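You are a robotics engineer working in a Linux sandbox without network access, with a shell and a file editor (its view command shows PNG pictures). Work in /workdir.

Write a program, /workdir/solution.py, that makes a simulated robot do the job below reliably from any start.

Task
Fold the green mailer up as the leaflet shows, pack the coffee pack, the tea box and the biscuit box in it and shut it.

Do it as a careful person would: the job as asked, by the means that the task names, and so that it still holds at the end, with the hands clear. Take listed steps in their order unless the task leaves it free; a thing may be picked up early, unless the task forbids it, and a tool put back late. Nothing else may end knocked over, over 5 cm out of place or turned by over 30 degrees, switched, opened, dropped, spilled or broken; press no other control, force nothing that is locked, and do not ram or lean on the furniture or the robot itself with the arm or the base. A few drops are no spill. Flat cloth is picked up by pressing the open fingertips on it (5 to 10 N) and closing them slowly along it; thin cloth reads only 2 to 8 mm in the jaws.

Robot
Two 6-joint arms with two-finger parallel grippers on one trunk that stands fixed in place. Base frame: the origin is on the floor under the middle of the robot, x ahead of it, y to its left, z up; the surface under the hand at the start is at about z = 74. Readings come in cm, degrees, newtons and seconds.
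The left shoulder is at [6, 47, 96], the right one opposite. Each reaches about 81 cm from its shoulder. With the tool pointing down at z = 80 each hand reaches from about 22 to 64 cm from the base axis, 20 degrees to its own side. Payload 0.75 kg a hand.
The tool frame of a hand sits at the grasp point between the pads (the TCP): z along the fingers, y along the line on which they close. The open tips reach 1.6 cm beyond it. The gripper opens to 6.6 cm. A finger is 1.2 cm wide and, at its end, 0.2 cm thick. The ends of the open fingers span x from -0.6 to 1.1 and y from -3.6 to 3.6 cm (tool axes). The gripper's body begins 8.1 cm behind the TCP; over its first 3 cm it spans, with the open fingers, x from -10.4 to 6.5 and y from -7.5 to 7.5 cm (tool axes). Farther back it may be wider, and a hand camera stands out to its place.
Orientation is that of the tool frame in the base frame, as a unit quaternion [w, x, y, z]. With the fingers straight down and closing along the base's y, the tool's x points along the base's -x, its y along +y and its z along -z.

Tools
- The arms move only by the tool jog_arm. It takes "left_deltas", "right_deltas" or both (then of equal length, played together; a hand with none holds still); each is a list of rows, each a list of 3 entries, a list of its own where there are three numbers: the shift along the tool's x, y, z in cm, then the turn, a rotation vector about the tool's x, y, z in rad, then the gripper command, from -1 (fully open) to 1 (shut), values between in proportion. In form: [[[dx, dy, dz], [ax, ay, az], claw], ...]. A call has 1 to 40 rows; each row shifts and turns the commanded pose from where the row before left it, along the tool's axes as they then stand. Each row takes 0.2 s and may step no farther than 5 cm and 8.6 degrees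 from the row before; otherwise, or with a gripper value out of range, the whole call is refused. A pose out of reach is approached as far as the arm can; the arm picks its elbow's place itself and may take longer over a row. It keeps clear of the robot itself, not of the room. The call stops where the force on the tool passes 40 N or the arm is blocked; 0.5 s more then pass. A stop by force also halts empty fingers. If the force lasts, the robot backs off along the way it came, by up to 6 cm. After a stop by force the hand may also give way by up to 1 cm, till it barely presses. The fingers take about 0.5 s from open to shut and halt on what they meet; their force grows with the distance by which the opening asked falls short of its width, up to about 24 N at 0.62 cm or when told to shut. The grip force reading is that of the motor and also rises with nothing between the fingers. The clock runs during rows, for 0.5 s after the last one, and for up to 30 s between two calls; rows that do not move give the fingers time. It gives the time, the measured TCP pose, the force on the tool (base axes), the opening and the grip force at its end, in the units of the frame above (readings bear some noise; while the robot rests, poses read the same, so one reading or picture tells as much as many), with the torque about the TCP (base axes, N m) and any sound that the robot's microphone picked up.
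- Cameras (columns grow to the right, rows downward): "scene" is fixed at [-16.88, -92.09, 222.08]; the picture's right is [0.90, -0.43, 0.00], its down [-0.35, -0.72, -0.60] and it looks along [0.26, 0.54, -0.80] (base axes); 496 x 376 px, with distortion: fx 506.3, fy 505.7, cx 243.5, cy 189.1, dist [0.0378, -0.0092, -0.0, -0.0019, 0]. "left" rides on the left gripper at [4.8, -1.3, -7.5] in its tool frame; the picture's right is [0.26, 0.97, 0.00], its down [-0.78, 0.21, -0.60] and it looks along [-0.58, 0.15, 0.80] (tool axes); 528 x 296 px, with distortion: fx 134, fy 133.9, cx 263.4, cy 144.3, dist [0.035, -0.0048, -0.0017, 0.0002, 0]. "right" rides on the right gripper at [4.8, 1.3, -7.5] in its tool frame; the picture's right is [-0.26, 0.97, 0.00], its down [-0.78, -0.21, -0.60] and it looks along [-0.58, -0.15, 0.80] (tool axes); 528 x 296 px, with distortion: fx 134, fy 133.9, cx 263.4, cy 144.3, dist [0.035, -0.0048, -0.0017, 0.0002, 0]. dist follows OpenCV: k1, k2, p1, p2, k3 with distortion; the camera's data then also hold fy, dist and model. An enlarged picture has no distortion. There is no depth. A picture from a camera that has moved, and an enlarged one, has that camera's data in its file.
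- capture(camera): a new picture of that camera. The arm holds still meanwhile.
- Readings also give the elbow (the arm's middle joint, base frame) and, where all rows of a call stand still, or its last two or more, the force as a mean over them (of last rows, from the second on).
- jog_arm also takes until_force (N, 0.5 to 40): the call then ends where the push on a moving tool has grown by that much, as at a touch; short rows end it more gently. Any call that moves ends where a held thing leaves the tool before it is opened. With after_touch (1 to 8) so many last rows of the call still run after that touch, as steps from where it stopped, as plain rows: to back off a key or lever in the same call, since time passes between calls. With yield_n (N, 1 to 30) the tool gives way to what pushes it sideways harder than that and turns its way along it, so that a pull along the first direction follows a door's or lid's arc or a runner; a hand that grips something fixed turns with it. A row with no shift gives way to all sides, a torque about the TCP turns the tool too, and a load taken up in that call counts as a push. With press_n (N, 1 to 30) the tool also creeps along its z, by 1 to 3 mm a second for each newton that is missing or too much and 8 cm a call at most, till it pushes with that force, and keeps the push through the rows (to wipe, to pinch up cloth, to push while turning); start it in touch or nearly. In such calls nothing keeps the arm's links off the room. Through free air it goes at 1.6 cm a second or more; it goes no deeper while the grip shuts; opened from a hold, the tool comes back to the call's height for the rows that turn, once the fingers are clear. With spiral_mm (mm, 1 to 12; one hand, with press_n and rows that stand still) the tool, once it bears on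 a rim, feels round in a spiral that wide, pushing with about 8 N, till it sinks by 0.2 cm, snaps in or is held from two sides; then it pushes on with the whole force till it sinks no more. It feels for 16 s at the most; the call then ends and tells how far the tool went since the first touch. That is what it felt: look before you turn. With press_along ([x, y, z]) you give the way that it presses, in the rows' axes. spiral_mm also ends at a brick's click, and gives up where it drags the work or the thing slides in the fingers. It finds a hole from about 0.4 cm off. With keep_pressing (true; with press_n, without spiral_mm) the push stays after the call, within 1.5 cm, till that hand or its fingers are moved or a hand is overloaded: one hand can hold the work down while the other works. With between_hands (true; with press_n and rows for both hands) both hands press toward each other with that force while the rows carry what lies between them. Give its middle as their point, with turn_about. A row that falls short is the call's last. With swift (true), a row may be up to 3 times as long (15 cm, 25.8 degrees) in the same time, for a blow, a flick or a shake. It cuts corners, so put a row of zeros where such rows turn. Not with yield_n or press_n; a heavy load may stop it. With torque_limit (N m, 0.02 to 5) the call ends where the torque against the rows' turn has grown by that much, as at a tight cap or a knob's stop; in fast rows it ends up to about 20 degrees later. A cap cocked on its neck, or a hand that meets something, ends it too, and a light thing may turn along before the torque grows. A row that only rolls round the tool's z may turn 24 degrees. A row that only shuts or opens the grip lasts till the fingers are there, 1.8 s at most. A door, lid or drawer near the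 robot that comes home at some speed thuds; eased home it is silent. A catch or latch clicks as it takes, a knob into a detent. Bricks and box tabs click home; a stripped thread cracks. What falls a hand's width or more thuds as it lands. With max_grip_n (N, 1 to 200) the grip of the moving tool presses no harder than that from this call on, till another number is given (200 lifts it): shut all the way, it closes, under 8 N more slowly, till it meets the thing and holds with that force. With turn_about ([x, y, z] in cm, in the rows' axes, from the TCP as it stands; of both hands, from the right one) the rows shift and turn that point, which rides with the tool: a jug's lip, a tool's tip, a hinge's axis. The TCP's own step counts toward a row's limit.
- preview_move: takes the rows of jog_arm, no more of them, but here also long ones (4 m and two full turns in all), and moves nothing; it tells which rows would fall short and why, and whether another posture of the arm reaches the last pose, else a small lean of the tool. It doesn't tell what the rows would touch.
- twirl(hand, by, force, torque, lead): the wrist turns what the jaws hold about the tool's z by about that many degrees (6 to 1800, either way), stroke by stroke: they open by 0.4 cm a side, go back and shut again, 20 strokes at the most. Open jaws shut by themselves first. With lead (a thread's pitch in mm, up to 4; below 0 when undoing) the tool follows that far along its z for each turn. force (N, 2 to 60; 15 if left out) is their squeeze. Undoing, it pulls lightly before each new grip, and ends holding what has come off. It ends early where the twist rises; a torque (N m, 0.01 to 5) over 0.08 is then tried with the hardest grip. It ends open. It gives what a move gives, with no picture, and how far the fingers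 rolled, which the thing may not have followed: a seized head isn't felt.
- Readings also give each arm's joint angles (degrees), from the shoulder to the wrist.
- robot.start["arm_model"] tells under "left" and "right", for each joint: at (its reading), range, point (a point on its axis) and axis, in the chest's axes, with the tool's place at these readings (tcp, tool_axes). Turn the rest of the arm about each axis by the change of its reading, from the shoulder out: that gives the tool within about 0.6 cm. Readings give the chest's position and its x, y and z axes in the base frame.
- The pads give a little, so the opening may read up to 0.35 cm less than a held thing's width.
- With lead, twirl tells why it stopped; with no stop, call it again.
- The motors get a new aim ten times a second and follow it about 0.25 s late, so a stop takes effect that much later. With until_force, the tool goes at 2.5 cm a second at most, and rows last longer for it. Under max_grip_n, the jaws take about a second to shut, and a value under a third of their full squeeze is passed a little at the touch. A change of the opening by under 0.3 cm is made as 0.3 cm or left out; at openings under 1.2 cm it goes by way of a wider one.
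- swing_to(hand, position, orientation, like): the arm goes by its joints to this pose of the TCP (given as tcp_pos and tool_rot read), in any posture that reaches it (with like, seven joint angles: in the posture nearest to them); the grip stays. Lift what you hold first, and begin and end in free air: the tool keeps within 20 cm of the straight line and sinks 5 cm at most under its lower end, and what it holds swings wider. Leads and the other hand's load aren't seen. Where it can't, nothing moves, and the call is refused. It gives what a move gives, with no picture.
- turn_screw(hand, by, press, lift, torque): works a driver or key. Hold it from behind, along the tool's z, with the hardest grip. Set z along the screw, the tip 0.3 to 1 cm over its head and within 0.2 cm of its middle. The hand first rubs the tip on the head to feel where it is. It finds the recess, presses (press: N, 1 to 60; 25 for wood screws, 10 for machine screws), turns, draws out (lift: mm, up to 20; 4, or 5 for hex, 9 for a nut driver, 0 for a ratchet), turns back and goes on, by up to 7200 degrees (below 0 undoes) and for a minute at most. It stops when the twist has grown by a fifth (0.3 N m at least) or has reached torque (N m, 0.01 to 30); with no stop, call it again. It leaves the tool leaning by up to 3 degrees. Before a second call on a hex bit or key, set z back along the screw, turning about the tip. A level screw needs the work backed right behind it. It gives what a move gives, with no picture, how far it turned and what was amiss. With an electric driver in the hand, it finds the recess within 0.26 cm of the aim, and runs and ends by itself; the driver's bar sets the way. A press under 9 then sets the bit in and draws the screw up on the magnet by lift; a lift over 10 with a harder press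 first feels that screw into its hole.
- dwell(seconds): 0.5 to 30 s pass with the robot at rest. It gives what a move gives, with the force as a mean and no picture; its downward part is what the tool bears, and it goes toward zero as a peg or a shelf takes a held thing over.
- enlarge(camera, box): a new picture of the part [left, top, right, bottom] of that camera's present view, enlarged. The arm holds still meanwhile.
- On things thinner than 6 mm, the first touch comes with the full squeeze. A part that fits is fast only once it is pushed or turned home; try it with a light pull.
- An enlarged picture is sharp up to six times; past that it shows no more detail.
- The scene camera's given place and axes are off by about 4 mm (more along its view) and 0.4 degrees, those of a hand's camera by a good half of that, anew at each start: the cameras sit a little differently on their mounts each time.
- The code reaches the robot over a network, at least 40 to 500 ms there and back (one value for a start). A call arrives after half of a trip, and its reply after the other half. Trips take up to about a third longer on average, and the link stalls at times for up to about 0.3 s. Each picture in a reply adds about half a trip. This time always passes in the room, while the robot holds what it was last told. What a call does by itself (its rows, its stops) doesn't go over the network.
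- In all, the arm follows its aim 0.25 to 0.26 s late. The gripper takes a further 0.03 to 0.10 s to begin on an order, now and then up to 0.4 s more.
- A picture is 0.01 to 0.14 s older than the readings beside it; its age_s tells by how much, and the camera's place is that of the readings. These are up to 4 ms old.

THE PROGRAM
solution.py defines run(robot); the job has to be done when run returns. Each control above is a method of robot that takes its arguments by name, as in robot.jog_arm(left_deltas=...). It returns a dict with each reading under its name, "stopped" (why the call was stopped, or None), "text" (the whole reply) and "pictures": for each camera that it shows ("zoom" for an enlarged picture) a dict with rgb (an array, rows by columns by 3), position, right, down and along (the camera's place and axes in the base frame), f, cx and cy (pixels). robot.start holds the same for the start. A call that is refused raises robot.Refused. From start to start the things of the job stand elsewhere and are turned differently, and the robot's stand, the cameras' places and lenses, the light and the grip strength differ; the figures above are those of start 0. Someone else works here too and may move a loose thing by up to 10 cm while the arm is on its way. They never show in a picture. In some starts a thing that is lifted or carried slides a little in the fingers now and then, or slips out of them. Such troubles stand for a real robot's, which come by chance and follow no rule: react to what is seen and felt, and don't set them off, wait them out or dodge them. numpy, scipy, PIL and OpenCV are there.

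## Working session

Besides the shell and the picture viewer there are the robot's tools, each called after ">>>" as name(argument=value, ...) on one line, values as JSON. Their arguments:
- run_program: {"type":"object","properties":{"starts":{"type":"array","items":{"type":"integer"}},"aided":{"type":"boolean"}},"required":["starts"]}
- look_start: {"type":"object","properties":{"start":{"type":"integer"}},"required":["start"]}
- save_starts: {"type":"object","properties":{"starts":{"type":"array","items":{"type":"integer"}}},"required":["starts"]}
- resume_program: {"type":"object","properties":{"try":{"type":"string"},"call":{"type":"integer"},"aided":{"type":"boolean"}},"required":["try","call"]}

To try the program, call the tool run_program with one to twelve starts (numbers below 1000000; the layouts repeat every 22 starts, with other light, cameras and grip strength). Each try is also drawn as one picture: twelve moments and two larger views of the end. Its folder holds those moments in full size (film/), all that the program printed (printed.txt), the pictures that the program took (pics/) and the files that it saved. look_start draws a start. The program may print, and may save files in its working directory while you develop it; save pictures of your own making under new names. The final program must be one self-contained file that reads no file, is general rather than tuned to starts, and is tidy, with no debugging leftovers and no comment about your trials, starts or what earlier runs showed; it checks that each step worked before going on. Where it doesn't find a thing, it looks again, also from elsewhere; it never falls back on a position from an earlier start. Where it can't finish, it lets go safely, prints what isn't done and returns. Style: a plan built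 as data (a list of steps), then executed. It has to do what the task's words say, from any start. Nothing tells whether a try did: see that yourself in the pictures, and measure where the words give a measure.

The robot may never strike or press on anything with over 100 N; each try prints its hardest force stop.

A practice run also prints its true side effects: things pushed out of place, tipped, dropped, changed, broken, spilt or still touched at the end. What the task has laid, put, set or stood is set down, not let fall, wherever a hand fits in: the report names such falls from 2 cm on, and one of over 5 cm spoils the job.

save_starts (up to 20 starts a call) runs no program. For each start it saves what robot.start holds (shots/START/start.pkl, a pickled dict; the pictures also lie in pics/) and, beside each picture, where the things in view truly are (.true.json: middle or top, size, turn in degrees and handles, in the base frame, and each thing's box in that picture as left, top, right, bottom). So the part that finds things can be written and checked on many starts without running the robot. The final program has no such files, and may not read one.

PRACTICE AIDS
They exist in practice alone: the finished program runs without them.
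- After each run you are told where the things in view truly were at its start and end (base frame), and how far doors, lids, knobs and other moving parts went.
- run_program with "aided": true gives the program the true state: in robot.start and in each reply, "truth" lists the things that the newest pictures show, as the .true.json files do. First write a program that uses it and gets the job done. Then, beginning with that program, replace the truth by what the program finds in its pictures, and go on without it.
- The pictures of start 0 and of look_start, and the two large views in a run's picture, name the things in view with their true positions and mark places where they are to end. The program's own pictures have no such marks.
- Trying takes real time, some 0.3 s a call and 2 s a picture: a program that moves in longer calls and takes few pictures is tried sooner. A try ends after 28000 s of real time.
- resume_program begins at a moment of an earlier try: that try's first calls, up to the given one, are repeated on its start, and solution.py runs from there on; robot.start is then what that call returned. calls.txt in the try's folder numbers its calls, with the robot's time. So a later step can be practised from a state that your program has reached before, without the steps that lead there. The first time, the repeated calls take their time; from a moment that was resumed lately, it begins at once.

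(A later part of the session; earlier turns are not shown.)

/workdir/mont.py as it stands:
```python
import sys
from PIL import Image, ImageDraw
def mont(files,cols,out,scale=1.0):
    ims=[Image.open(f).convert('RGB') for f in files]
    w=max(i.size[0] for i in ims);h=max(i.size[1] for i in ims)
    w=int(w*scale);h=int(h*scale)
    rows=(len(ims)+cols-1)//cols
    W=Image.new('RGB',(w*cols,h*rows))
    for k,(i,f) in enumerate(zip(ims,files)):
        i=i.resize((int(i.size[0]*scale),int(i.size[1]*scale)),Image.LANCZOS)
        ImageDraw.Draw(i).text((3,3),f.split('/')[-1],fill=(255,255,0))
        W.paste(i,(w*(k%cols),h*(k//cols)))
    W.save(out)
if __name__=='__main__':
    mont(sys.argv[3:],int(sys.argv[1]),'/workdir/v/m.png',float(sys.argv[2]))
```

View /workdir/v/a.png

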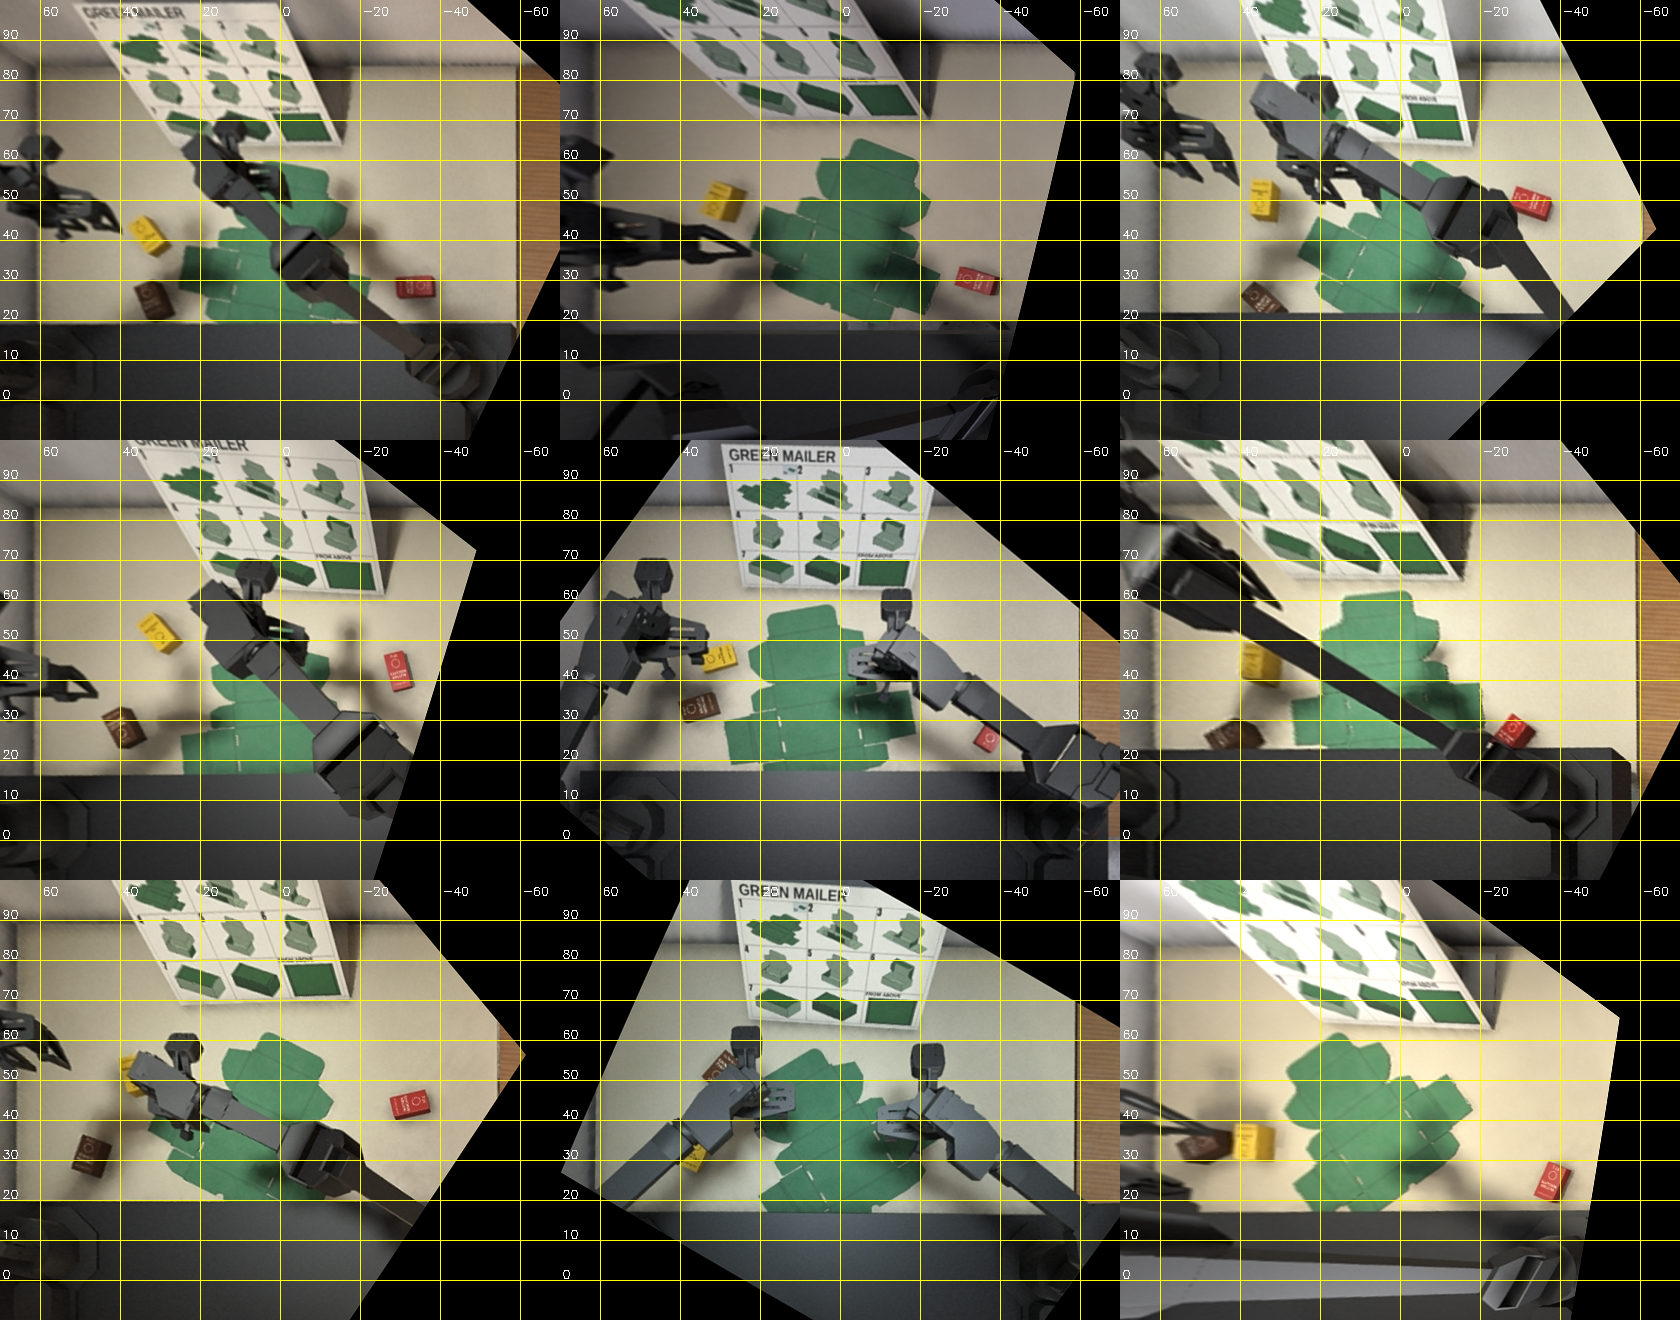

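```bash
cd /workdir; cat > lib.py <<'EOF'
import numpy as np, pickle, cv2
from scipy.spatial.transform import Rotation as Ro
np.set_printoptions(precision=2,suppress=True,linewidth=200)
A=lambda *a: np.array(a if len(a)>1 else a[0],float)
def unit(v): v=np.array(v,float); return v/np.linalg.norm(v)
def R_of(q): return Ro.from_quat([q[1],q[2],q[3],q[0]]).as_matrix()
def rot(axis,deg): return Ro.from_rotvec(unit(axis)*np.radians(deg)).as_matrix()
def frame(z,y=None,x=None):
    z=unit(z)
    if y is not None:
        y=unit(A(y)-z*(A(y)@z)); x=np.cross(y,z)
    else:
        x=unit(A(x)-z*(A(x)@z)); y=np.cross(z,x)
    return np.column_stack([x,y,z])
DOWN=frame([0,0,-1],[0,1,0])
def project(cam,P):
    d=np.asarray(P,float)-cam['position']
    x=d@cam['right'];y=d@cam['down'];z=d@cam['along']
    x=x/z;y=y/z
    if cam.get('dist') is not None:
        k1,k2,p1,p2,k3=cam['dist'];r2=x*x+y*y;s=1+k1*r2+k2*r2*r2+k3*r2**3
        x,y=x*s+2*p1*x*y+p2*(r2+2*x*x),y*s+p1*(r2+2*y*y)+2*p2*x*y
    return np.stack([cam['f']*x+cam['cx'],cam.get('fy',cam['f'])*y+cam['cy']],-1)
class X:
    def __init__(s,robot):
        s.robot=robot; s.r=robot.start; s.cmd={}; s.g={}; s.truth={}
        for h in ('left','right'):
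            s.cmd[h]=s.pose(h); s.g[h]=-1.0
        s.scene=robot.start['pictures'].get('scene')
        s.note(robot.start)
    def note(s,r):
        if 'left_tcp_pos' in r: s.r=r
        s.seen=[]
        for t in r.get('truth') or []:
            s.truth[t['name']]=t; s.seen.append(t['name'])
    def pose(s,h): return A(s.r[h+'_tcp_pos']),R_of(s.r[h+'_tool_rot'])
    def rows(s,h,path):
        p,R=s.cmd[h]; out=[]
        for q,Q,g in path:
            out.append([(R.T@(q-p)).tolist(),Ro.from_matrix(R.T@Q).as_rotvec().tolist(),float(g)]); p,R=q,Q
        return out
    def go(s,left=None,right=None,step=3.0,ang=7.0,hold=0,**kw):
        """each hand: list of (p,R[,g]) waypoints, equal count"""
        W={h:w for h,w in (('left',left),('right',right)) if w is not None}
        W={h:([w] if isinstance(w,tuple) else w) for h,w in W.items()}
        n=max(len(w) for w in W.values())
        paths={h:[] for h in W}; cur={h:(*s.cmd[h],s.g[h]) for h in W}
        for i in range(n):
            tg={}
            for h,w in W.items():
                t=w[min(i,len(w)-1)]
                tg[h]=(A(t[0]),t[1],t[2] if len(t)>2 else cur[h][2])
            k=1
            for h in W:
                k=max(k,np.linalg.norm(tg[h][0]-cur[h][0])/step,np.degrees(Ro.from_matrix(cur[h][1].T@tg[h][1]).magnitude())/ang)
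            k=int(np.ceil(k-1e-6))
            for h in W:
                rv=Ro.from_matrix(cur[h][1].T@tg[h][1]).as_rotvec()
                for j in range(1,k+1):
                    paths[h].append((cur[h][0]+(tg[h][0]-cur[h][0])*j/k,cur[h][1]@Ro.from_rotvec(rv*j/k).as_matrix(),tg[h][2]))
            cur=tg
        for h in W: paths[h]+= [paths[h][-1]]*hold
        N=len(next(iter(paths.values())))
        for a in range(0,N,40):
            r=s.robot.jog_arm(**{h+'_deltas':s.rows(h,paths[h][a:a+40]) for h in W},**kw)
            s.note(r)
            for h in W:
                t=paths[h][a:a+40][-1]; s.cmd[h]=t[:2]; s.g[h]=t[2]
            if r['stopped']:
                print('STOPPED',r['stopped'])
                for h in W: s.cmd[h]=s.pose(h)
                break
        extra=[l for l in r['text'].split('\n') if not l.startswith(('time:','left_','right_','chest')) and 'joints allow' not in l]
        if extra: print('  TEXT',extra)
        return r
    def show(s,tag='',hs=('left','right')):
        o=f"{tag} t={s.r['time']}"
        for h in hs:
            p,R=s.pose(h)
            o+=f" | {h[0]} p={p} err={p-s.cmd[h][0]} rerr={np.degrees(Ro.from_matrix(R@s.cmd[h][1].T).as_rotvec()).round(1)} F={s.r[h+'_ft_force']} w={s.r[h+'_grip_width']}"
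        print(o)
    def angles(s):
        o=''
        for n in s.seen:
            t=s.truth[n]
            if 'now' in t: o+=f" {''.join(w[0] for w in n.split()[2:]).upper() if n!='green mailer lid' else 'LID'}={t['now']:.0f}"
            elif n=='green mailer': o=f" M={t['centre']} yaw={t['yaw']} tilt={t['tilt']}"+o
        print('   ',o)
    def cap(s,c='scene'):
        r=s.robot.capture(camera=c); s.note(r)
        if c=='scene': s.scene=r['pictures'][c]
        return r['pictures'][c]
    def zoom(s,P,rad):
        c=s.scene; q=project(c,P); d=(A(P)-c['position'])@c['along']; w=rad*c['f']/d
        H,Wd=c['rgb'].shape[:2]
        b=[max(0,q[0]-w*1.32),max(0,q[1]-w),min(Wd,q[0]+w*1.32),min(H,q[1]+w)]
        r=s.robot.enlarge(camera='scene',box=[int(v) for v in b]); s.note(r)
        return r['pictures']['zoom']
EOF
cat > mk.sh <<'EOF'
#!/bin/bash
cd /workdir; cat "$@" > solution.py; python3 -m py_compile solution.py
EOF
chmod +x mk.sh
cat > e.py <<'EOF'
def run(robot):
    x=X(robot)
    x.go(left=([25,42,108],DOWN),right=([38,-14,95],DOWN))
    x.show('a')
    x.zoom([38,-14,102],13)
    x.go(right=([38,-14,95],rot([0,0,1],-90)@DOWN)); x.show('b')
    x.zoom([38,-14,102],13)
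    x.go(right=([38,-14,95],rot([0,0,1],-90)@DOWN,1),hold=3)
    x.zoom([38,-14,98],7)
    H=frame([1,0,0],[0,1,0])
    x.go(right=([45,-14,95],DOWN,1))
    x.go(right=([45,-14,95],H,1)); x.show('c')
    x.zoom([38,-14,95],13)
    x.zoom([42,-14,95],7)
    x.go(right=([45,-14,95],rot([1,0,0],90)@H,-1)); x.show('d')
    x.zoom([38,-14,95],13)
    x.zoom([42,-14,95],7)
    x.go(right=([45,-14,95],H,1))
    x.go(right=([45,-25,85],DOWN,1))
    x.cap(); x.angles()
    for z in (78,77,76.5,76,75.5,75,74.5,74,73.5):
        x.go(right=([45,-25,z],DOWN,1),step=1,hold=2); x.show(f'z{z}',['right'])
    for i in range(3):
        x.go(right=([45,-25,z],DOWN,1),step=1,hold=2); x.show(f'again',['right'])
    x.angles()
    x.zoom([45,-25,76],6); x.cap('right')
    for z in (74.5,75.5,76.5,80):
        x.go(right=([45,-25,z],DOWN,1),step=1,hold=2); x.show(f'z{z}',['right'])
EOF
./mk.sh lib.py e.py
```

```text
(no output)
```

>>> run_program(starts=[5], aided=true)

```text
start 5: the program ran to its end; ended at 44 s after 34 calls; force stops 0; side effects: none; picture: runs/003_start5/film.png
truly, at the start (base frame, cm): green mailer middle [28.8, 5.4, 74.1], turned -80.0 degrees; coffee pack middle [33.4, 35.1, 75.6], turned -163.0 degrees; green mailer inside top [29.2, 5.5, 74.3], turned -80.0 degrees; tea box middle [45.6, 30.5, 75.5], turned -164.0 degrees; biscuit box middle [27.5, -37.1, 75.3], turned -123.0 degrees; green mailer right outer wall middle [31.1, -7.9, 74.1], turned to 0.0 degrees (shut 90.0, open 0.0); green mailer right back ear middle [40.0, -5.6, 74.1], turned to 0.0 degrees (shut 90.0, open 0.0); green mailer right wall top middle [31.7, -11.3, 74.1], turned to 0.0 degrees (shut 90.0, open 0.0); green mailer right inner wall middle [32.3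, -14.7, 74.1], turned to 0.0 degrees (shut 90.0, open 0.0); green mailer right front ear middle [22.0, -8.7, 74.1], turned to -0.0 degrees (shut 90.0, open 0.0); green mailer back wall middle [38.0, 7.0, 74.1], turned to -0.0 degrees (shut 90.0, open 0.0); green mailer right lid wing middle [49.1, -2.8, 74.1], turned to 0.0 degrees (shut 90.0, open 0.0); green mailer front wall middle [19.7, 3.9, 74.1], turned to 0.0 degrees (shut 90.0, open 0.0); green mailer left back ear middle [35.7, 19.5, 74.1], turned to 0.0 degrees (shut 90.0, open 0.0); green mailer lid middle [47.0, 8.5, 74.1], turned to -0.0 degrees (shut 90.0, open 0.0); green mailer left inner wall middle [25.4, 25.5, 74.1], turned to 0.0 degrees (shut 90.0, open 0.0)
truly, at the end (base frame, cm): green mailer middle [28.8, 5.4, 74.1], turned -80.0 degrees; coffee pack middle [33.4, 35.1, 75.6], turned -163.0 degrees; green mailer inside top [29.2, 5.5, 74.3], turned -80.0 degrees; tea box middle [45.6, 30.5, 75.5], turned -164.0 degrees; biscuit box middle [27.5, -37.1, 75.3], turned -123.0 degrees; green mailer right inner wall middle [32.3, -14.7, 74.1], turned to 0.0 degrees (shut 90.0, open 0.0); green mailer right wall top middle [31.7, -11.3, 74.1], turned to 0.0 degrees (shut 90.0, open 0.0); green mailer right back ear middle [40.0, -5.6, 74.1], turned to 0.0 degrees (shut 90.0, open 0.0); green mailer right outer wall middle [31.1, -7.9, 74.1], turned to 0.0 degrees (shut 90.0, open 0.0); green mailer left inner wall middle [25.4, 25.5, 74.1], turned to 0.0 degrees (shut 90.0, open 0.0); green mailer right lid wing middle [49.1, -2.8, 74.1], turned to 0.0 degrees (shut 90.0, open 0.0); green mailer left wall top middle [26.0, 22.2, 74.1], turned to 0.0 degrees (shut 90.0, open 0.0); green mailer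 right front ear middle [22.0, -8.7, 74.1], turned to -0.0 degrees (shut 90.0, open 0.0); green mailer left outer wall middle [26.5, 18.7, 74.1], turned to 0.0 degrees (shut 90.0, open 0.0); green mailer left back ear middle [35.7, 19.5, 74.1], turned to 0.0 degrees (shut 90.0, open 0.0); green mailer left front ear middle [17.6, 16.4, 74.1], turned to -0.0 degrees (shut 90.0, open 0.0)
truly, parts that move: green mailer right outer wall turns from 90 (shut) to 0 (open) degrees: 0 at the start, 0 to 0 on the way, 0 at the end; green mailer right back ear turns from 90 (shut) to 0 (open) degrees: 0 at the start, 0 to 0 on the way, 0 at the end; green mailer right wall top turns from 90 (shut) to 0 (open) degrees: 0 at the start, 0 to 0 on the way, 0 at the end; green mailer right inner wall turns from 90 (shut) to 0 (open) degrees: 0 at the start, 0 to 0 on the way, 0 at the end; green mailer right front ear turns from 90 (shut) to 0 (open) degrees: -0 at the start, -0 to -0 on the way, -0 at the end; green mailer back wall turns from 90 (shut) to 0 (open) degrees: -0 at the start, -0 to -0 on the way, -0 at the end; green mailer right lid wing turns from 90 (shut) to 0 (open) degrees: 0 at the start, 0 to 0 on the way, 0 at the end; green mailer front wall turns from 90 (shut) to 0 (open) degrees: 0 at the start, 0 to 0 on the way, 0 at the end
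.7, 3.5] w=0.0
  TEXT ['right hand out of reach, approached as far as the arm can: row 5 (row 5: joint 6 at its end (1 is at the shoulder); short by 0.2 cm and 6.0 degrees)']
d t=15.8 | l p=[ 25.12  42.12 107.95] err=[ 0.12  0.12 -0.05] rerr=[-0.2  0.1  0.3] F=[2.7, -1.4, 0.8] w=6.61 | r p=[ 45.13 -14.01  95.66] err=[ 0.13 -0.01  0.66] rerr=[-61.1  -0.   -0.4] F=[-0.9, -2.4, 1.1] w=6.61
     M=[28.8, 5.4, 74.1] yaw=-80.0 tilt=0 RIW=0 RWT=0 RBE=0 ROW=0 RLW=0 LIW=0 LWT=0 RFE=-0 LOW=0 LBE=0 LFE=-0
z78 t=25.1 | r p=[ 45.   -33.9   95.73] err=[ 0.   -8.9  17.73] rerr=[-61.5   1.4   0.7] F=[7.8, 7.3, -1.0] w=0.0
z77 t=26.4 | r p=[ 44.99 -34.72  95.24] err=[-0.01 -9.72 18.24] rerr=[-61.4   1.4   0.7] F=[8.4, 6.0, -1.9] w=0.0
z76.5 t=27.6 | r p=[ 45.02 -35.14  95.05] err=[  0.02 -10.14  18.55] rerr=[-61.2   1.4   0.6] F=[7.7, 6.2, -2.3] w=0.0
z76 t=28.8 | r p=[ 44.97 -35.65  94.7 ] err=[ -0.03 -10.65  18.7 ] rerr=[-61.2   1.6   0.7] F=[7.9, 6.1, -1.5] w=0.0
z75.5 t=30.0 | r p=[ 44.95 -36.02  94.48] err=[ -0.05 -11.02  18.98] rerr=[-61.1   1.6   0.7] F=[7.1, 6.1, -1.9] w=0.0
z75 t=31.2 | r p=[ 45.03 -36.51  94.21] err=[  0.03 -11.51  19.21] rerr=[-61.2   1.6   0.7] F=[7.2, 6.0, -1.8] w=0.0
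z74.5 t=32.4 | r p=[ 44.94 -36.94  93.98] err=[ -0.06 -11.94  19.48] rerr=[-61.1   1.7   0.7] F=[7.7, 5.3, -1.4] w=0.0
z74 t=33.6 | r p=[ 44.94 -37.36  93.77] err=[ -0.06 -12.36  19.77] rerr=[-61.1   1.6   0.6] F=[6.9, 6.2, -2.5] w=0.0
z73.5 t=34.8 | r p=[ 44.92 -37.81  93.51] err=[ -0.08 -12.81  20.01] rerr=[-61.1   1.6   0.6] F=[6.7, 5.2, -2.4] w=0.0
again t=36.1 | r p=[ 44.91 -37.83  93.52] err=[ -0.09 -12.83  20.02] rerr=[-61.1   1.6   0.6] F=[6.6, 4.4, -1.8] w=0.0
again t=37.3 | r p=[ 44.9  -37.84  93.53] err=[ -0.1  -12.84  20.03] rerr=[-61.1   1.6   0.6] F=[6.0, 3.1, -1.1] w=0.0
again t=38.5 | r p=[ 44.89 -37.85  93.54] err=[ -0.11 -12.85  20.04] rerr=[-61.1   1.6   0.6] F=[5.9, 4.6, -2.7] w=0.0
     M=[28.8, 5.4, 74.1] yaw=-80.0 tilt=0 RIW=0 RWT=0 LIW=0 RBE=0 ROW=0 LWT=0 RLW=0 LOW=0 LBE=0 RFE=-0 LFE=-0
z74.5 t=40.0 | r p=[ 44.93 -37.26  94.14] err=[ -0.07 -12.26  19.64] rerr=[-61.2   1.2   0.5] F=[0.1, -0.2, -2.6] w=0.0
z75.5 t=41.2 | r p=[ 44.92 -36.46  94.92] err=[ -0.08 -11.46  19.42] rerr=[-60.9   0.8   0.2] F=[-3.2, -3.3, -2.2] w=0.0
z76.5 t=42.4 | r p=[ 44.86 -35.47  95.76] err=[ -0.14 -10.47  19.26] rerr=[-60.7   0.4  -0. ] F=[-6.2, -4.2, -0.5] w=0.0
z80 t=44.2 | r p=[ 44.98 -32.34  97.76] err=[-0.02 -7.34 17.76] rerr=[-60.4   0.1  -0.2] F=[-7.0, -5.9, -0.1] w=0.0
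```

```bash
cd /workdir; head -8 runs/003_start5/printed.txt | cut -c1-400; cd runs/003_start5/pics; ls *.png; python3 /workdir/mont.py 3 1.3 $(ls *zoom.png | head -6)
```

```text
a t=1.8 | l p=[ 25.39  41.93 108.06] err=[ 0.39 -0.07  0.06] rerr=[-0.2 -0.2  0.1] F=[4.7, -1.9, 2.8] w=6.61 | r p=[ 38.02 -13.87  94.21] err=[ 0.02  0.13 -0.79] rerr=[-0.9  1.  -0.1] F=[6.8, 6.5, 1.3] w=6.61
b t=5.2 | l p=[ 25.25  42.06 107.97] err=[ 0.25  0.06 -0.03] rerr=[-0.2 -0.1  0.2] F=[3.3, -2.3, 1.8] w=6.61 | r p=[ 37.99 -14.    94.15] err=[-0.01  0.   -0.85] rerr=[-0.3  0.8  0.6] F=[6.9, 7.7, 1.6] w=6.61
c t=13.9 | l p=[ 25.13  42.11 107.95] err=[ 0.13  0.11 -0.05] rerr=[-0.2  0.1  0.2] F=[2.3, -1.1, 0.7] w=6.61 | r p=[ 45.27 -13.99  95.86] err=[0.27 0.01 0.86] rerr=[ 0.9 -0.  -0.1] F=[1.9, 1.7, 3.5] w=0.0
  TEXT ['right hand out of reach, approached as far as the arm can: row 5 (row 5: joint 6 at its end (1 is at the shoulder); short by 0.2 cm and 6.0 degrees)']
d t=15.8 | l p=[ 25.12  42.12 107.95] err=[ 0.12  0.12 -0.05] rerr=[-0.2  0.1  0.3] F=[2.7, -1.4, 0.8] w=6.61 | r p=[ 45.13 -14.01  95.66] err=[ 0.13 -0.01  0.66] rerr=[-61.1  -0.   -0.4] F=[-0.9, -2.4, 1.1] w=6.61
     M=[28.8, 5.4, 74.1] yaw=-80.0 tilt=0 RIW=0 RWT=0 RBE=0 ROW=0 RLW=0 LIW=0 LWT=0 RFE=-0 LOW=0 LBE=0 LFE=-0
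z78 t=25.1 | r p=[ 45.   -33.9   95.73] err=[ 0.   -8.9  17.73] rerr=[-61.5   1.4   0.7] F=[7.8, 7.3, -1.0] w=0.0
z77 t=26.4 | r p=[ 44.99 -34.72  95.24] err=[-0.01 -9.72 18.24] rerr=[-61.4   1.4   0.7] F=[8.4, 6.0, -1.9] w=0.0
000_left.png
000_right.png
000_scene.png
002_zoom.png
005_zoom.png
007_zoom.png
011_zoom.png
012_zoom.png
015_zoom.png
016_zoom.png
020_scene.png
035_zoom.png
036_right.png
```

View /workdir/v/m.png

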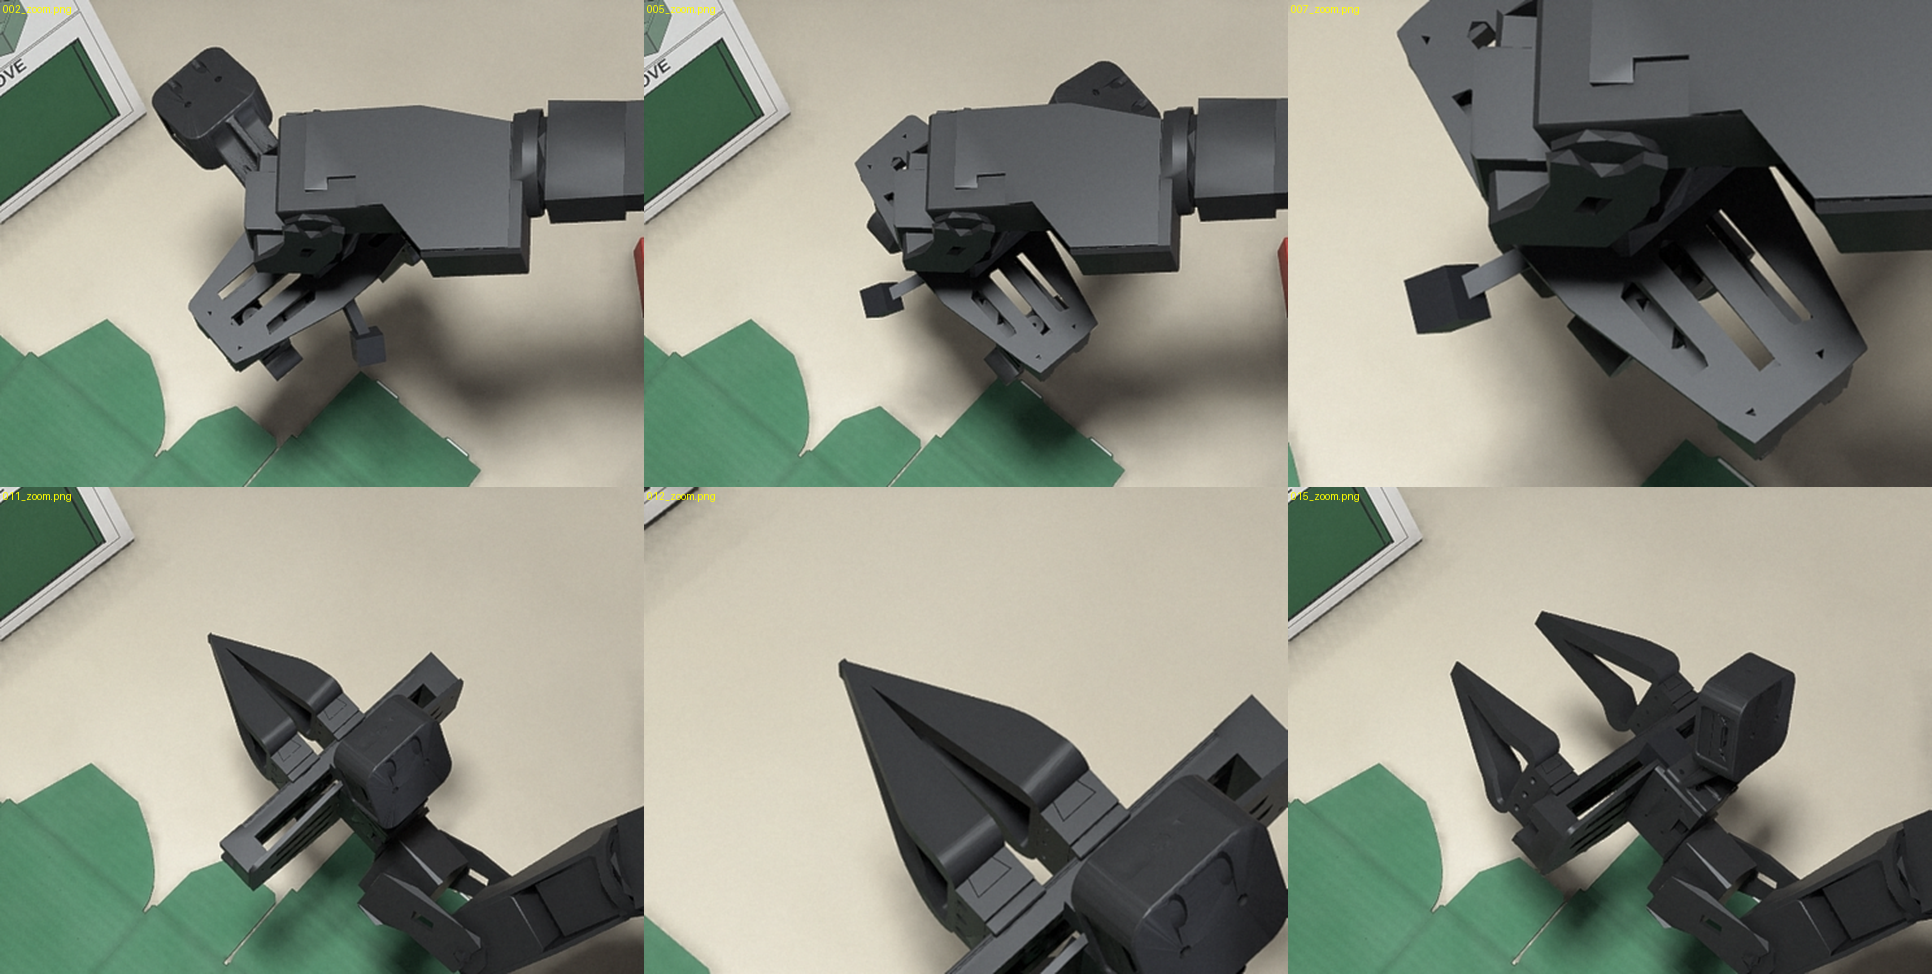

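```bash
cd /workdir; cat > kin.py <<'EOF'
SIDE={'left':1,'right':-1}
MIR=np.diag([1.,-1,1])
R00=np.array([[0,0,1.],[0,1,0],[-1,0,0]])
def ik(h,p,R,prev=None):
    """joint readings q1,q2,q4,q5,q6,q7 (deg), elbow, wrist; None when out of reach"""
    if h=='left': p=MIR@p; R=MIR@R@MIR
    S=A(6,-47,96); W=p-20*R[:,2]; d=W-S
    psi=np.arctan2(d[1],d[0]); r=np.hypot(d[0],d[1]); L=np.hypot(r,d[2])
    l1,l2=30.59,30.0
    if L>l1+l2-0.01: return None
    a1=np.arccos((l1*l1+L*L-l2*l2)/(2*l1*L)); el=np.arctan2(d[2],r)+a1
    E=S+l1*A(np.cos(el)*np.cos(psi),np.cos(el)*np.sin(psi),np.sin(el))
    f=(W-E)/l2; beta=np.arctan2(-f[2],f[0]*np.cos(psi)+f[1]*np.sin(psi))
    q2=90-np.degrees(el)-11.31; q4=np.degrees(beta)+90-q2
    M=Ro.from_euler('ZY',[psi,beta]).as_matrix().T@R@R00.T
    e=Ro.from_matrix(M).as_euler('XYX',degrees=True)
    sols=[e,A((e[0]+360)%360-180,-e[1],(e[2]+360)%360-180)]
    if prev is None: e=min(sols,key=lambda s:abs(s[0]))
    else:
        sols=[s+360*np.round((prev[3:]-s)/360) for s in sols]
        e=min(sols,key=lambda s:np.abs(s-prev[3:]).sum())
    if h=='left': E=MIR@E; W=MIR@W
    return A(np.degrees(psi),q2,q4,*e),E,W
LO=A(-175,-104,2,-175,-105,-175);HI=A(175,70,178,175,126,175)
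EOF
python3 - <<'EOF'
exec(open('/workdir/lib.py').read()+open('/workdir/kin.py').read())
print(ik('left',A(31.51,16.19,105.29),R_of([-0.003,0.001,1.0,0.004])))
print(ik('right',A(39.66,-13.09,97.13),R_of([-0.005,-0.001,1.0,-0.006])))
print(ik('right',A(45,-14,95),frame([1,0,0],[0,1,0])))
EOF
cat > e.py <<'EOF'
def run(robot):
    x=X(robot)
    x.go(left=([25,42,108],DOWN),right=([35,-14,95],rot([0,0,1],50)@DOWN))
    d=A(np.cos(0.9),np.sin(0.9),0)
    H=frame(d,np.cross([0,0,1],d))
    P=A(6,-47,0)+d*62+A(0,0,95)
    x.go(right=(P,H,1)); x.show('c'); print(x.r['right_joint angles'],ik('right',*x.pose('right'))[0])
    S=[]
    for a,g in ((0,1),(90,1),(-90,1),(0,-1),(180-10,-1)):
        x.go(right=(P,H@rot([0,0,1],a),g),hold=4); x.show('d'); print(x.r['right_joint angles'],ik('right',*x.pose('right'))[0])
        S.append((x.pose('right'),x.zoom(P-d*9,15),x.zoom(P-d*2,6)))
    pickle.dump(S,open('sil.pkl','wb'))
    x.go(right=(P,H,1))
    x.go(right=([45,-25,85],DOWN,1))
    x.cap(); x.angles()
    for z in (78,77,76.5,76,75.5,75,74.5,74,73.5):
        x.go(right=([45,-25,z],DOWN,1),step=1,hold=2); x.show(f'z{z}',['right'])
    for i in range(3):
        x.go(right=([45,-25,z],DOWN,1),step=1,hold=2); x.show(f'again',['right'])
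    x.angles()
    x.zoom([45,-25,76],6); x.cap('right')
    for z in (74.5,75.5,76.5,80):
        x.go(right=([45,-25,z],DOWN,1),step=1,hold=2); x.show(f'z{z}',['right'])
EOF
./mk.sh lib.py kin.py e.py
```

```text
(array([50.39,  8.17, 80.96, -0.03, 91.43, 50.27]), array([ 12.51,  39.14, 124.84]), array([ 31.63,  16.03, 125.29]))
(array([45.24, 25.4 , 71.11, -0.08, 84.39, 45.14]), array([ 18.87, -34.02, 120.52]), array([ 39.86, -12.85, 117.13]))
(array([ 60.07,  29.83, 113.41,  65.24, -72.63, -32.91]), array([ 16.04, -29.56, 119.04]), array([ 25., -14.,  95.]))
```

>>> run_program(starts=[5], aided=true)

```text
start 5: the program ran to its end; ended at 59 s after 38 calls; force stops 0; side effects: none; picture: runs/004_start5/film.png
truly, at the start (base frame, cm): green mailer middle [28.8, 5.4, 74.1], turned -80.0 degrees; coffee pack middle [33.4, 35.1, 75.6], turned -163.0 degrees; green mailer inside top [29.2, 5.5, 74.3], turned -80.0 degrees; tea box middle [45.6, 30.5, 75.5], turned -164.0 degrees; biscuit box middle [27.5, -37.1, 75.3], turned -123.0 degrees; green mailer right outer wall middle [31.1, -7.9, 74.1], turned to 0.0 degrees (shut 90.0, open 0.0); green mailer right back ear middle [40.0, -5.6, 74.1], turned to 0.0 degrees (shut 90.0, open 0.0); green mailer right wall top middle [31.7, -11.3, 74.1], turned to 0.0 degrees (shut 90.0, open 0.0); green mailer right inner wall middle [32.3, -14.7, 74.1], turned to 0.0 degrees (shut 90.0, open 0.0); green mailer right front ear middle [22.0, -8.7, 74.1], turned to -0.0 degrees (shut 90.0, open 0.0); green mailer back wall middle [38.0, 7.0, 74.1], turned to -0.0 degrees (shut 90.0, open 0.0); green mailer right lid wing middle [49.1, -2.8, 74.1], turned to 0.0 degrees (shut 90.0, open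 0.0); green mailer front wall middle [19.7, 3.9, 74.1], turned to 0.0 degrees (shut 90.0, open 0.0); green mailer left back ear middle [35.7, 19.5, 74.1], turned to 0.0 degrees (shut 90.0, open 0.0); green mailer lid middle [47.0, 8.5, 74.1], turned to -0.0 degrees (shut 90.0, open 0.0); green mailer left inner wall middle [25.4, 25.5, 74.1], turned to 0.0 degrees (shut 90.0, open 0.0)
truly, at the end (base frame, cm): green mailer middle [28.8, 5.4, 74.1], turned -80.0 degrees; coffee pack middle [33.4, 35.1, 75.6], turned -163.0 degrees; green mailer inside top [29.2, 5.5, 74.3], turned -80.0 degrees; tea box middle [45.6, 30.5, 75.5], turned -164.0 degrees; biscuit box middle [27.5, -37.1, 75.3], turned -123.0 degrees; green mailer right lid wing middle [49.1, -2.8, 74.1], turned to 0.0 degrees (shut 90.0, open 0.0); green mailer right back ear middle [40.0, -5.6, 74.1], turned to 0.0 degrees (shut 90.0, open 0.0); green mailer lid middle [47.0, 8.5, 74.1], turned to -0.0 degrees (shut 90.0, open 0.0); green mailer right wall top middle [31.7, -11.3, 74.1], turned to 0.0 degrees (shut 90.0, open 0.0); green mailer right outer wall middle [31.1, -7.9, 74.1], turned to 0.0 degrees (shut 90.0, open 0.0); green mailer right inner wall middle [32.3, -14.7, 74.1], turned to 0.0 degrees (shut 90.0, open 0.0); green mailer back wall middle [38.0, 7.0, 74.1], turned to -0.0 degrees (shut 90.0, open 0.0); green mailer tuck flap middle [55.7, 10.0, 74.1], turned to -0.0 degrees (shut 90.0, open 0.0); leaflet middle [73.0, 3.5, 87.3], turned -91.0 degrees; green mailer right front ear middle [22.0, -8.7, 74.1], turned to -0.0 degrees (shut 90.0, open 0.0); green mailer left lid wing middle [45.2, 19.9, 74.1], turned to 0.0 degrees (shut 90.0, open 0.0)
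truly, parts that move: green mailer right outer wall turns from 90 (shut) to 0 (open) degrees: 0 at the start, 0 to 0 on the way, 0 at the end; green mailer right back ear turns from 90 (shut) to 0 (open) degrees: 0 at the start, 0 to 0 on the way, 0 at the end; green mailer right wall top turns from 90 (shut) to 0 (open) degrees: 0 at the start, 0 to 0 on the way, 0 at the end; green mailer right inner wall turns from 90 (shut) to 0 (open) degrees: 0 at the start, 0 to 0 on the way, 0 at the end; green mailer right front ear turns from 90 (shut) to 0 (open) degrees: -0 at the start, -0 to -0 on the way, -0 at the end; green mailer back wall turns from 90 (shut) to 0 (open) degrees: -0 at the start, -0 to -0 on the way, -0 at the end; green mailer right lid wing turns from 90 (shut) to 0 (open) degrees: 0 at the start, 0 to 0 on the way, 0 at the end; green mailer front wall turns from 90 (shut) to 0 (open) degrees: 0 at the start, 0 to 0 on the way, 0 at the end
4.01   0.13 -46.89  -0.32]
d t=29.4 | l p=[ 25.11  42.   108.01] err=[0.11 0.   0.01] rerr=[-0.1  0.  -0.1] F=[0.9, -0.3, 0.6] w=6.61 | r p=[44.48  1.43 95.28] err=[-0.06 -0.14  0.28] rerr=[-0.7  0.4 -0.1] F=[-1.4, -3.1, 1.2] w=6.61
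[51.6, 33.7, 0.0, 103.8, 0.2, -46.7, 169.8] [ 51.58  33.58 103.92   0.22 -46.7  169.79]
  TEXT ["right hand out of reach, approached as far as the arm can: row 7 (row 7: the arm can't take that pose from this posture; short by 0.6 cm and 2.0 degrees)"]
     M=[28.8, 5.4, 74.1] yaw=-80.0 tilt=0 RBE=0 RLW=0 RWT=0 RIW=0 ROW=0 BW=-0 LID=-0 RFE=-0 TF=-0 FW=0
z78 t=40.1 | r p=[48.73 -7.2  86.47] err=[ 3.73 17.8   8.47] rerr=[ 22.2 -45.8  22.2] F=[-4.9, -3.1, 3.6] w=0.0
z77 t=41.3 | r p=[49.38 -6.75 85.93] err=[ 4.38 18.25  8.93] rerr=[ 22.2 -45.8  22.2] F=[-5.5, -3.2, 3.8] w=0.0
z76.5 t=42.5 | r p=[49.62 -6.57 85.51] err=[ 4.62 18.43  9.01] rerr=[ 22.2 -45.7  22.3] F=[-4.8, -2.4, 4.7] w=0.0
z76 t=43.7 | r p=[49.9  -6.29 85.28] err=[ 4.9  18.71  9.28] rerr=[ 22.2 -45.8  22.2] F=[-4.3, -3.4, 3.5] w=0.0
z75.5 t=44.9 | r p=[50.22 -6.12 84.96] err=[ 5.22 18.88  9.46] rerr=[ 22.2 -45.8  22.2] F=[-4.1, -3.9, 3.5] w=0.0
z75 t=46.1 | r p=[50.54 -5.86 84.65] err=[ 5.54 19.14  9.65] rerr=[ 22.2 -45.8  22.2] F=[-4.8, -3.0, 3.6] w=0.0
z74.5 t=47.3 | r p=[50.83 -5.61 84.31] err=[ 5.83 19.39  9.81] rerr=[ 22.2 -45.7  22.2] F=[-4.6, -2.9, 3.8] w=0.0
z74 t=48.5 | r p=[51.12 -5.35 84.02] err=[ 6.12 19.65 10.02] rerr=[ 22.  -45.6  22. ] F=[-3.5, -3.9, 3.9] w=0.0
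z73.5 t=49.7 | r p=[51.43 -5.08 83.67] err=[ 6.43 19.92 10.17] rerr=[ 22.2 -45.8  22.2] F=[-5.3, -3.4, 3.9] w=0.0
again t=50.9 | r p=[51.45 -5.06 83.69] err=[ 6.45 19.94 10.19] rerr=[ 22.2 -45.8  22.2] F=[-3.5, -2.0, 3.9] w=0.0
again t=52.1 | r p=[51.48 -5.05 83.7 ] err=[ 6.48 19.95 10.2 ] rerr=[ 22.2 -45.8  22.2] F=[-3.7, -3.6, 3.3] w=0.0
again t=53.3 | r p=[51.48 -5.04 83.7 ] err=[ 6.48 19.96 10.2 ] rerr=[ 22.2 -45.8  22.2] F=[-2.9, -1.9, 3.3] w=0.0
     M=[28.8, 5.4, 74.1] yaw=-80.0 tilt=0 RLW=0 RBE=0 LID=-0 TF=-0 BW=-0 ROW=0 RWT=0 RIW=0 LLW=0 LBE=0
z74.5 t=54.8 | r p=[50.94 -5.6  82.75] err=[ 5.94 19.4   8.25] rerr=[ 21.5 -44.8  22.3] F=[4.5, 4.2, -5.8] w=0.0
z75.5 t=56.1 | r p=[50.3  -6.07 83.09] err=[ 5.3  18.93  7.59] rerr=[ 21.5 -44.4  22.4] F=[5.4, 4.4, -5.2] w=0.0
z76.5 t=57.3 | r p=[49.8  -6.52 83.83] err=[ 4.8  18.48  7.33] rerr=[ 21.5 -44.4  22.4] F=[5.2, 4.1, -5.8] w=0.0
z80 t=59.1 | r p=[47.61 -8.17 86.27] err=[ 2.61 16.83  6.27] rerr=[ 21.7 -44.5  22.4] F=[4.5, 4.5, -5.1] w=0.0
```

```bash
cd /workdir; ls runs/004_start5; cat > sil.py <<'EOF'
exec(open('/workdir/lib.py').read())
from PIL import Image
import glob
S=pickle.load(open(glob.glob('runs/004_start5/**/sil.pkl',recursive=True)[0],'rb'))
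outs=[]
for k,((p,R),big,small) in enumerate(S):
    if k==4: continue
    K=30
    zs=np.arange(-24,4,1/K);ws=np.arange(-12,12,1/K)
    Z,Wd=np.meshgrid(zs,ws)
    ax=R[:,1] if k in (0,3) else R[:,0]
    P=p+Z[...,None]*R[:,2]+Wd[...,None]*ax
    o=None
    for c in (big,small):
        q=project(c,P).astype(np.float32); w=cv2.remap(c['rgb'],q[...,0],q[...,1],cv2.INTER_CUBIC)
        m=(q[...,0]>1)&(q[...,0]<494)&(q[...,1]>1)&(q[...,1]<373)
        if o is None:o=w
        else:o[m]=w[m]
    o=(255*(o/255.)**0.6).astype(np.uint8)
    for z in range(-24,4,2):
        x=int((z+24)*K);cv2.line(o,(x,0),(x,o.shape[0]),(255,255,0),1);cv2.putText(o,str(z),(x+2,15),0,0.5,(255,0,0))
    for u in range(-12,12,2):
        y=int((u+12)*K);cv2.line(o,(0,y),(o.shape[1],y),(255,255,0),1);cv2.putText(o,str(u),(2,y-2),0,0.5,(255,0,0))
    outs.append(o)
Image.fromarray(np.vstack([np.hstack(outs[:2]),np.hstack(outs[2:])])).save('v/a.png')
EOF
python3 sil.py
```

```text
calls.txt
film
film.png
pics
printed.txt
sil.pkl
solution.py
```

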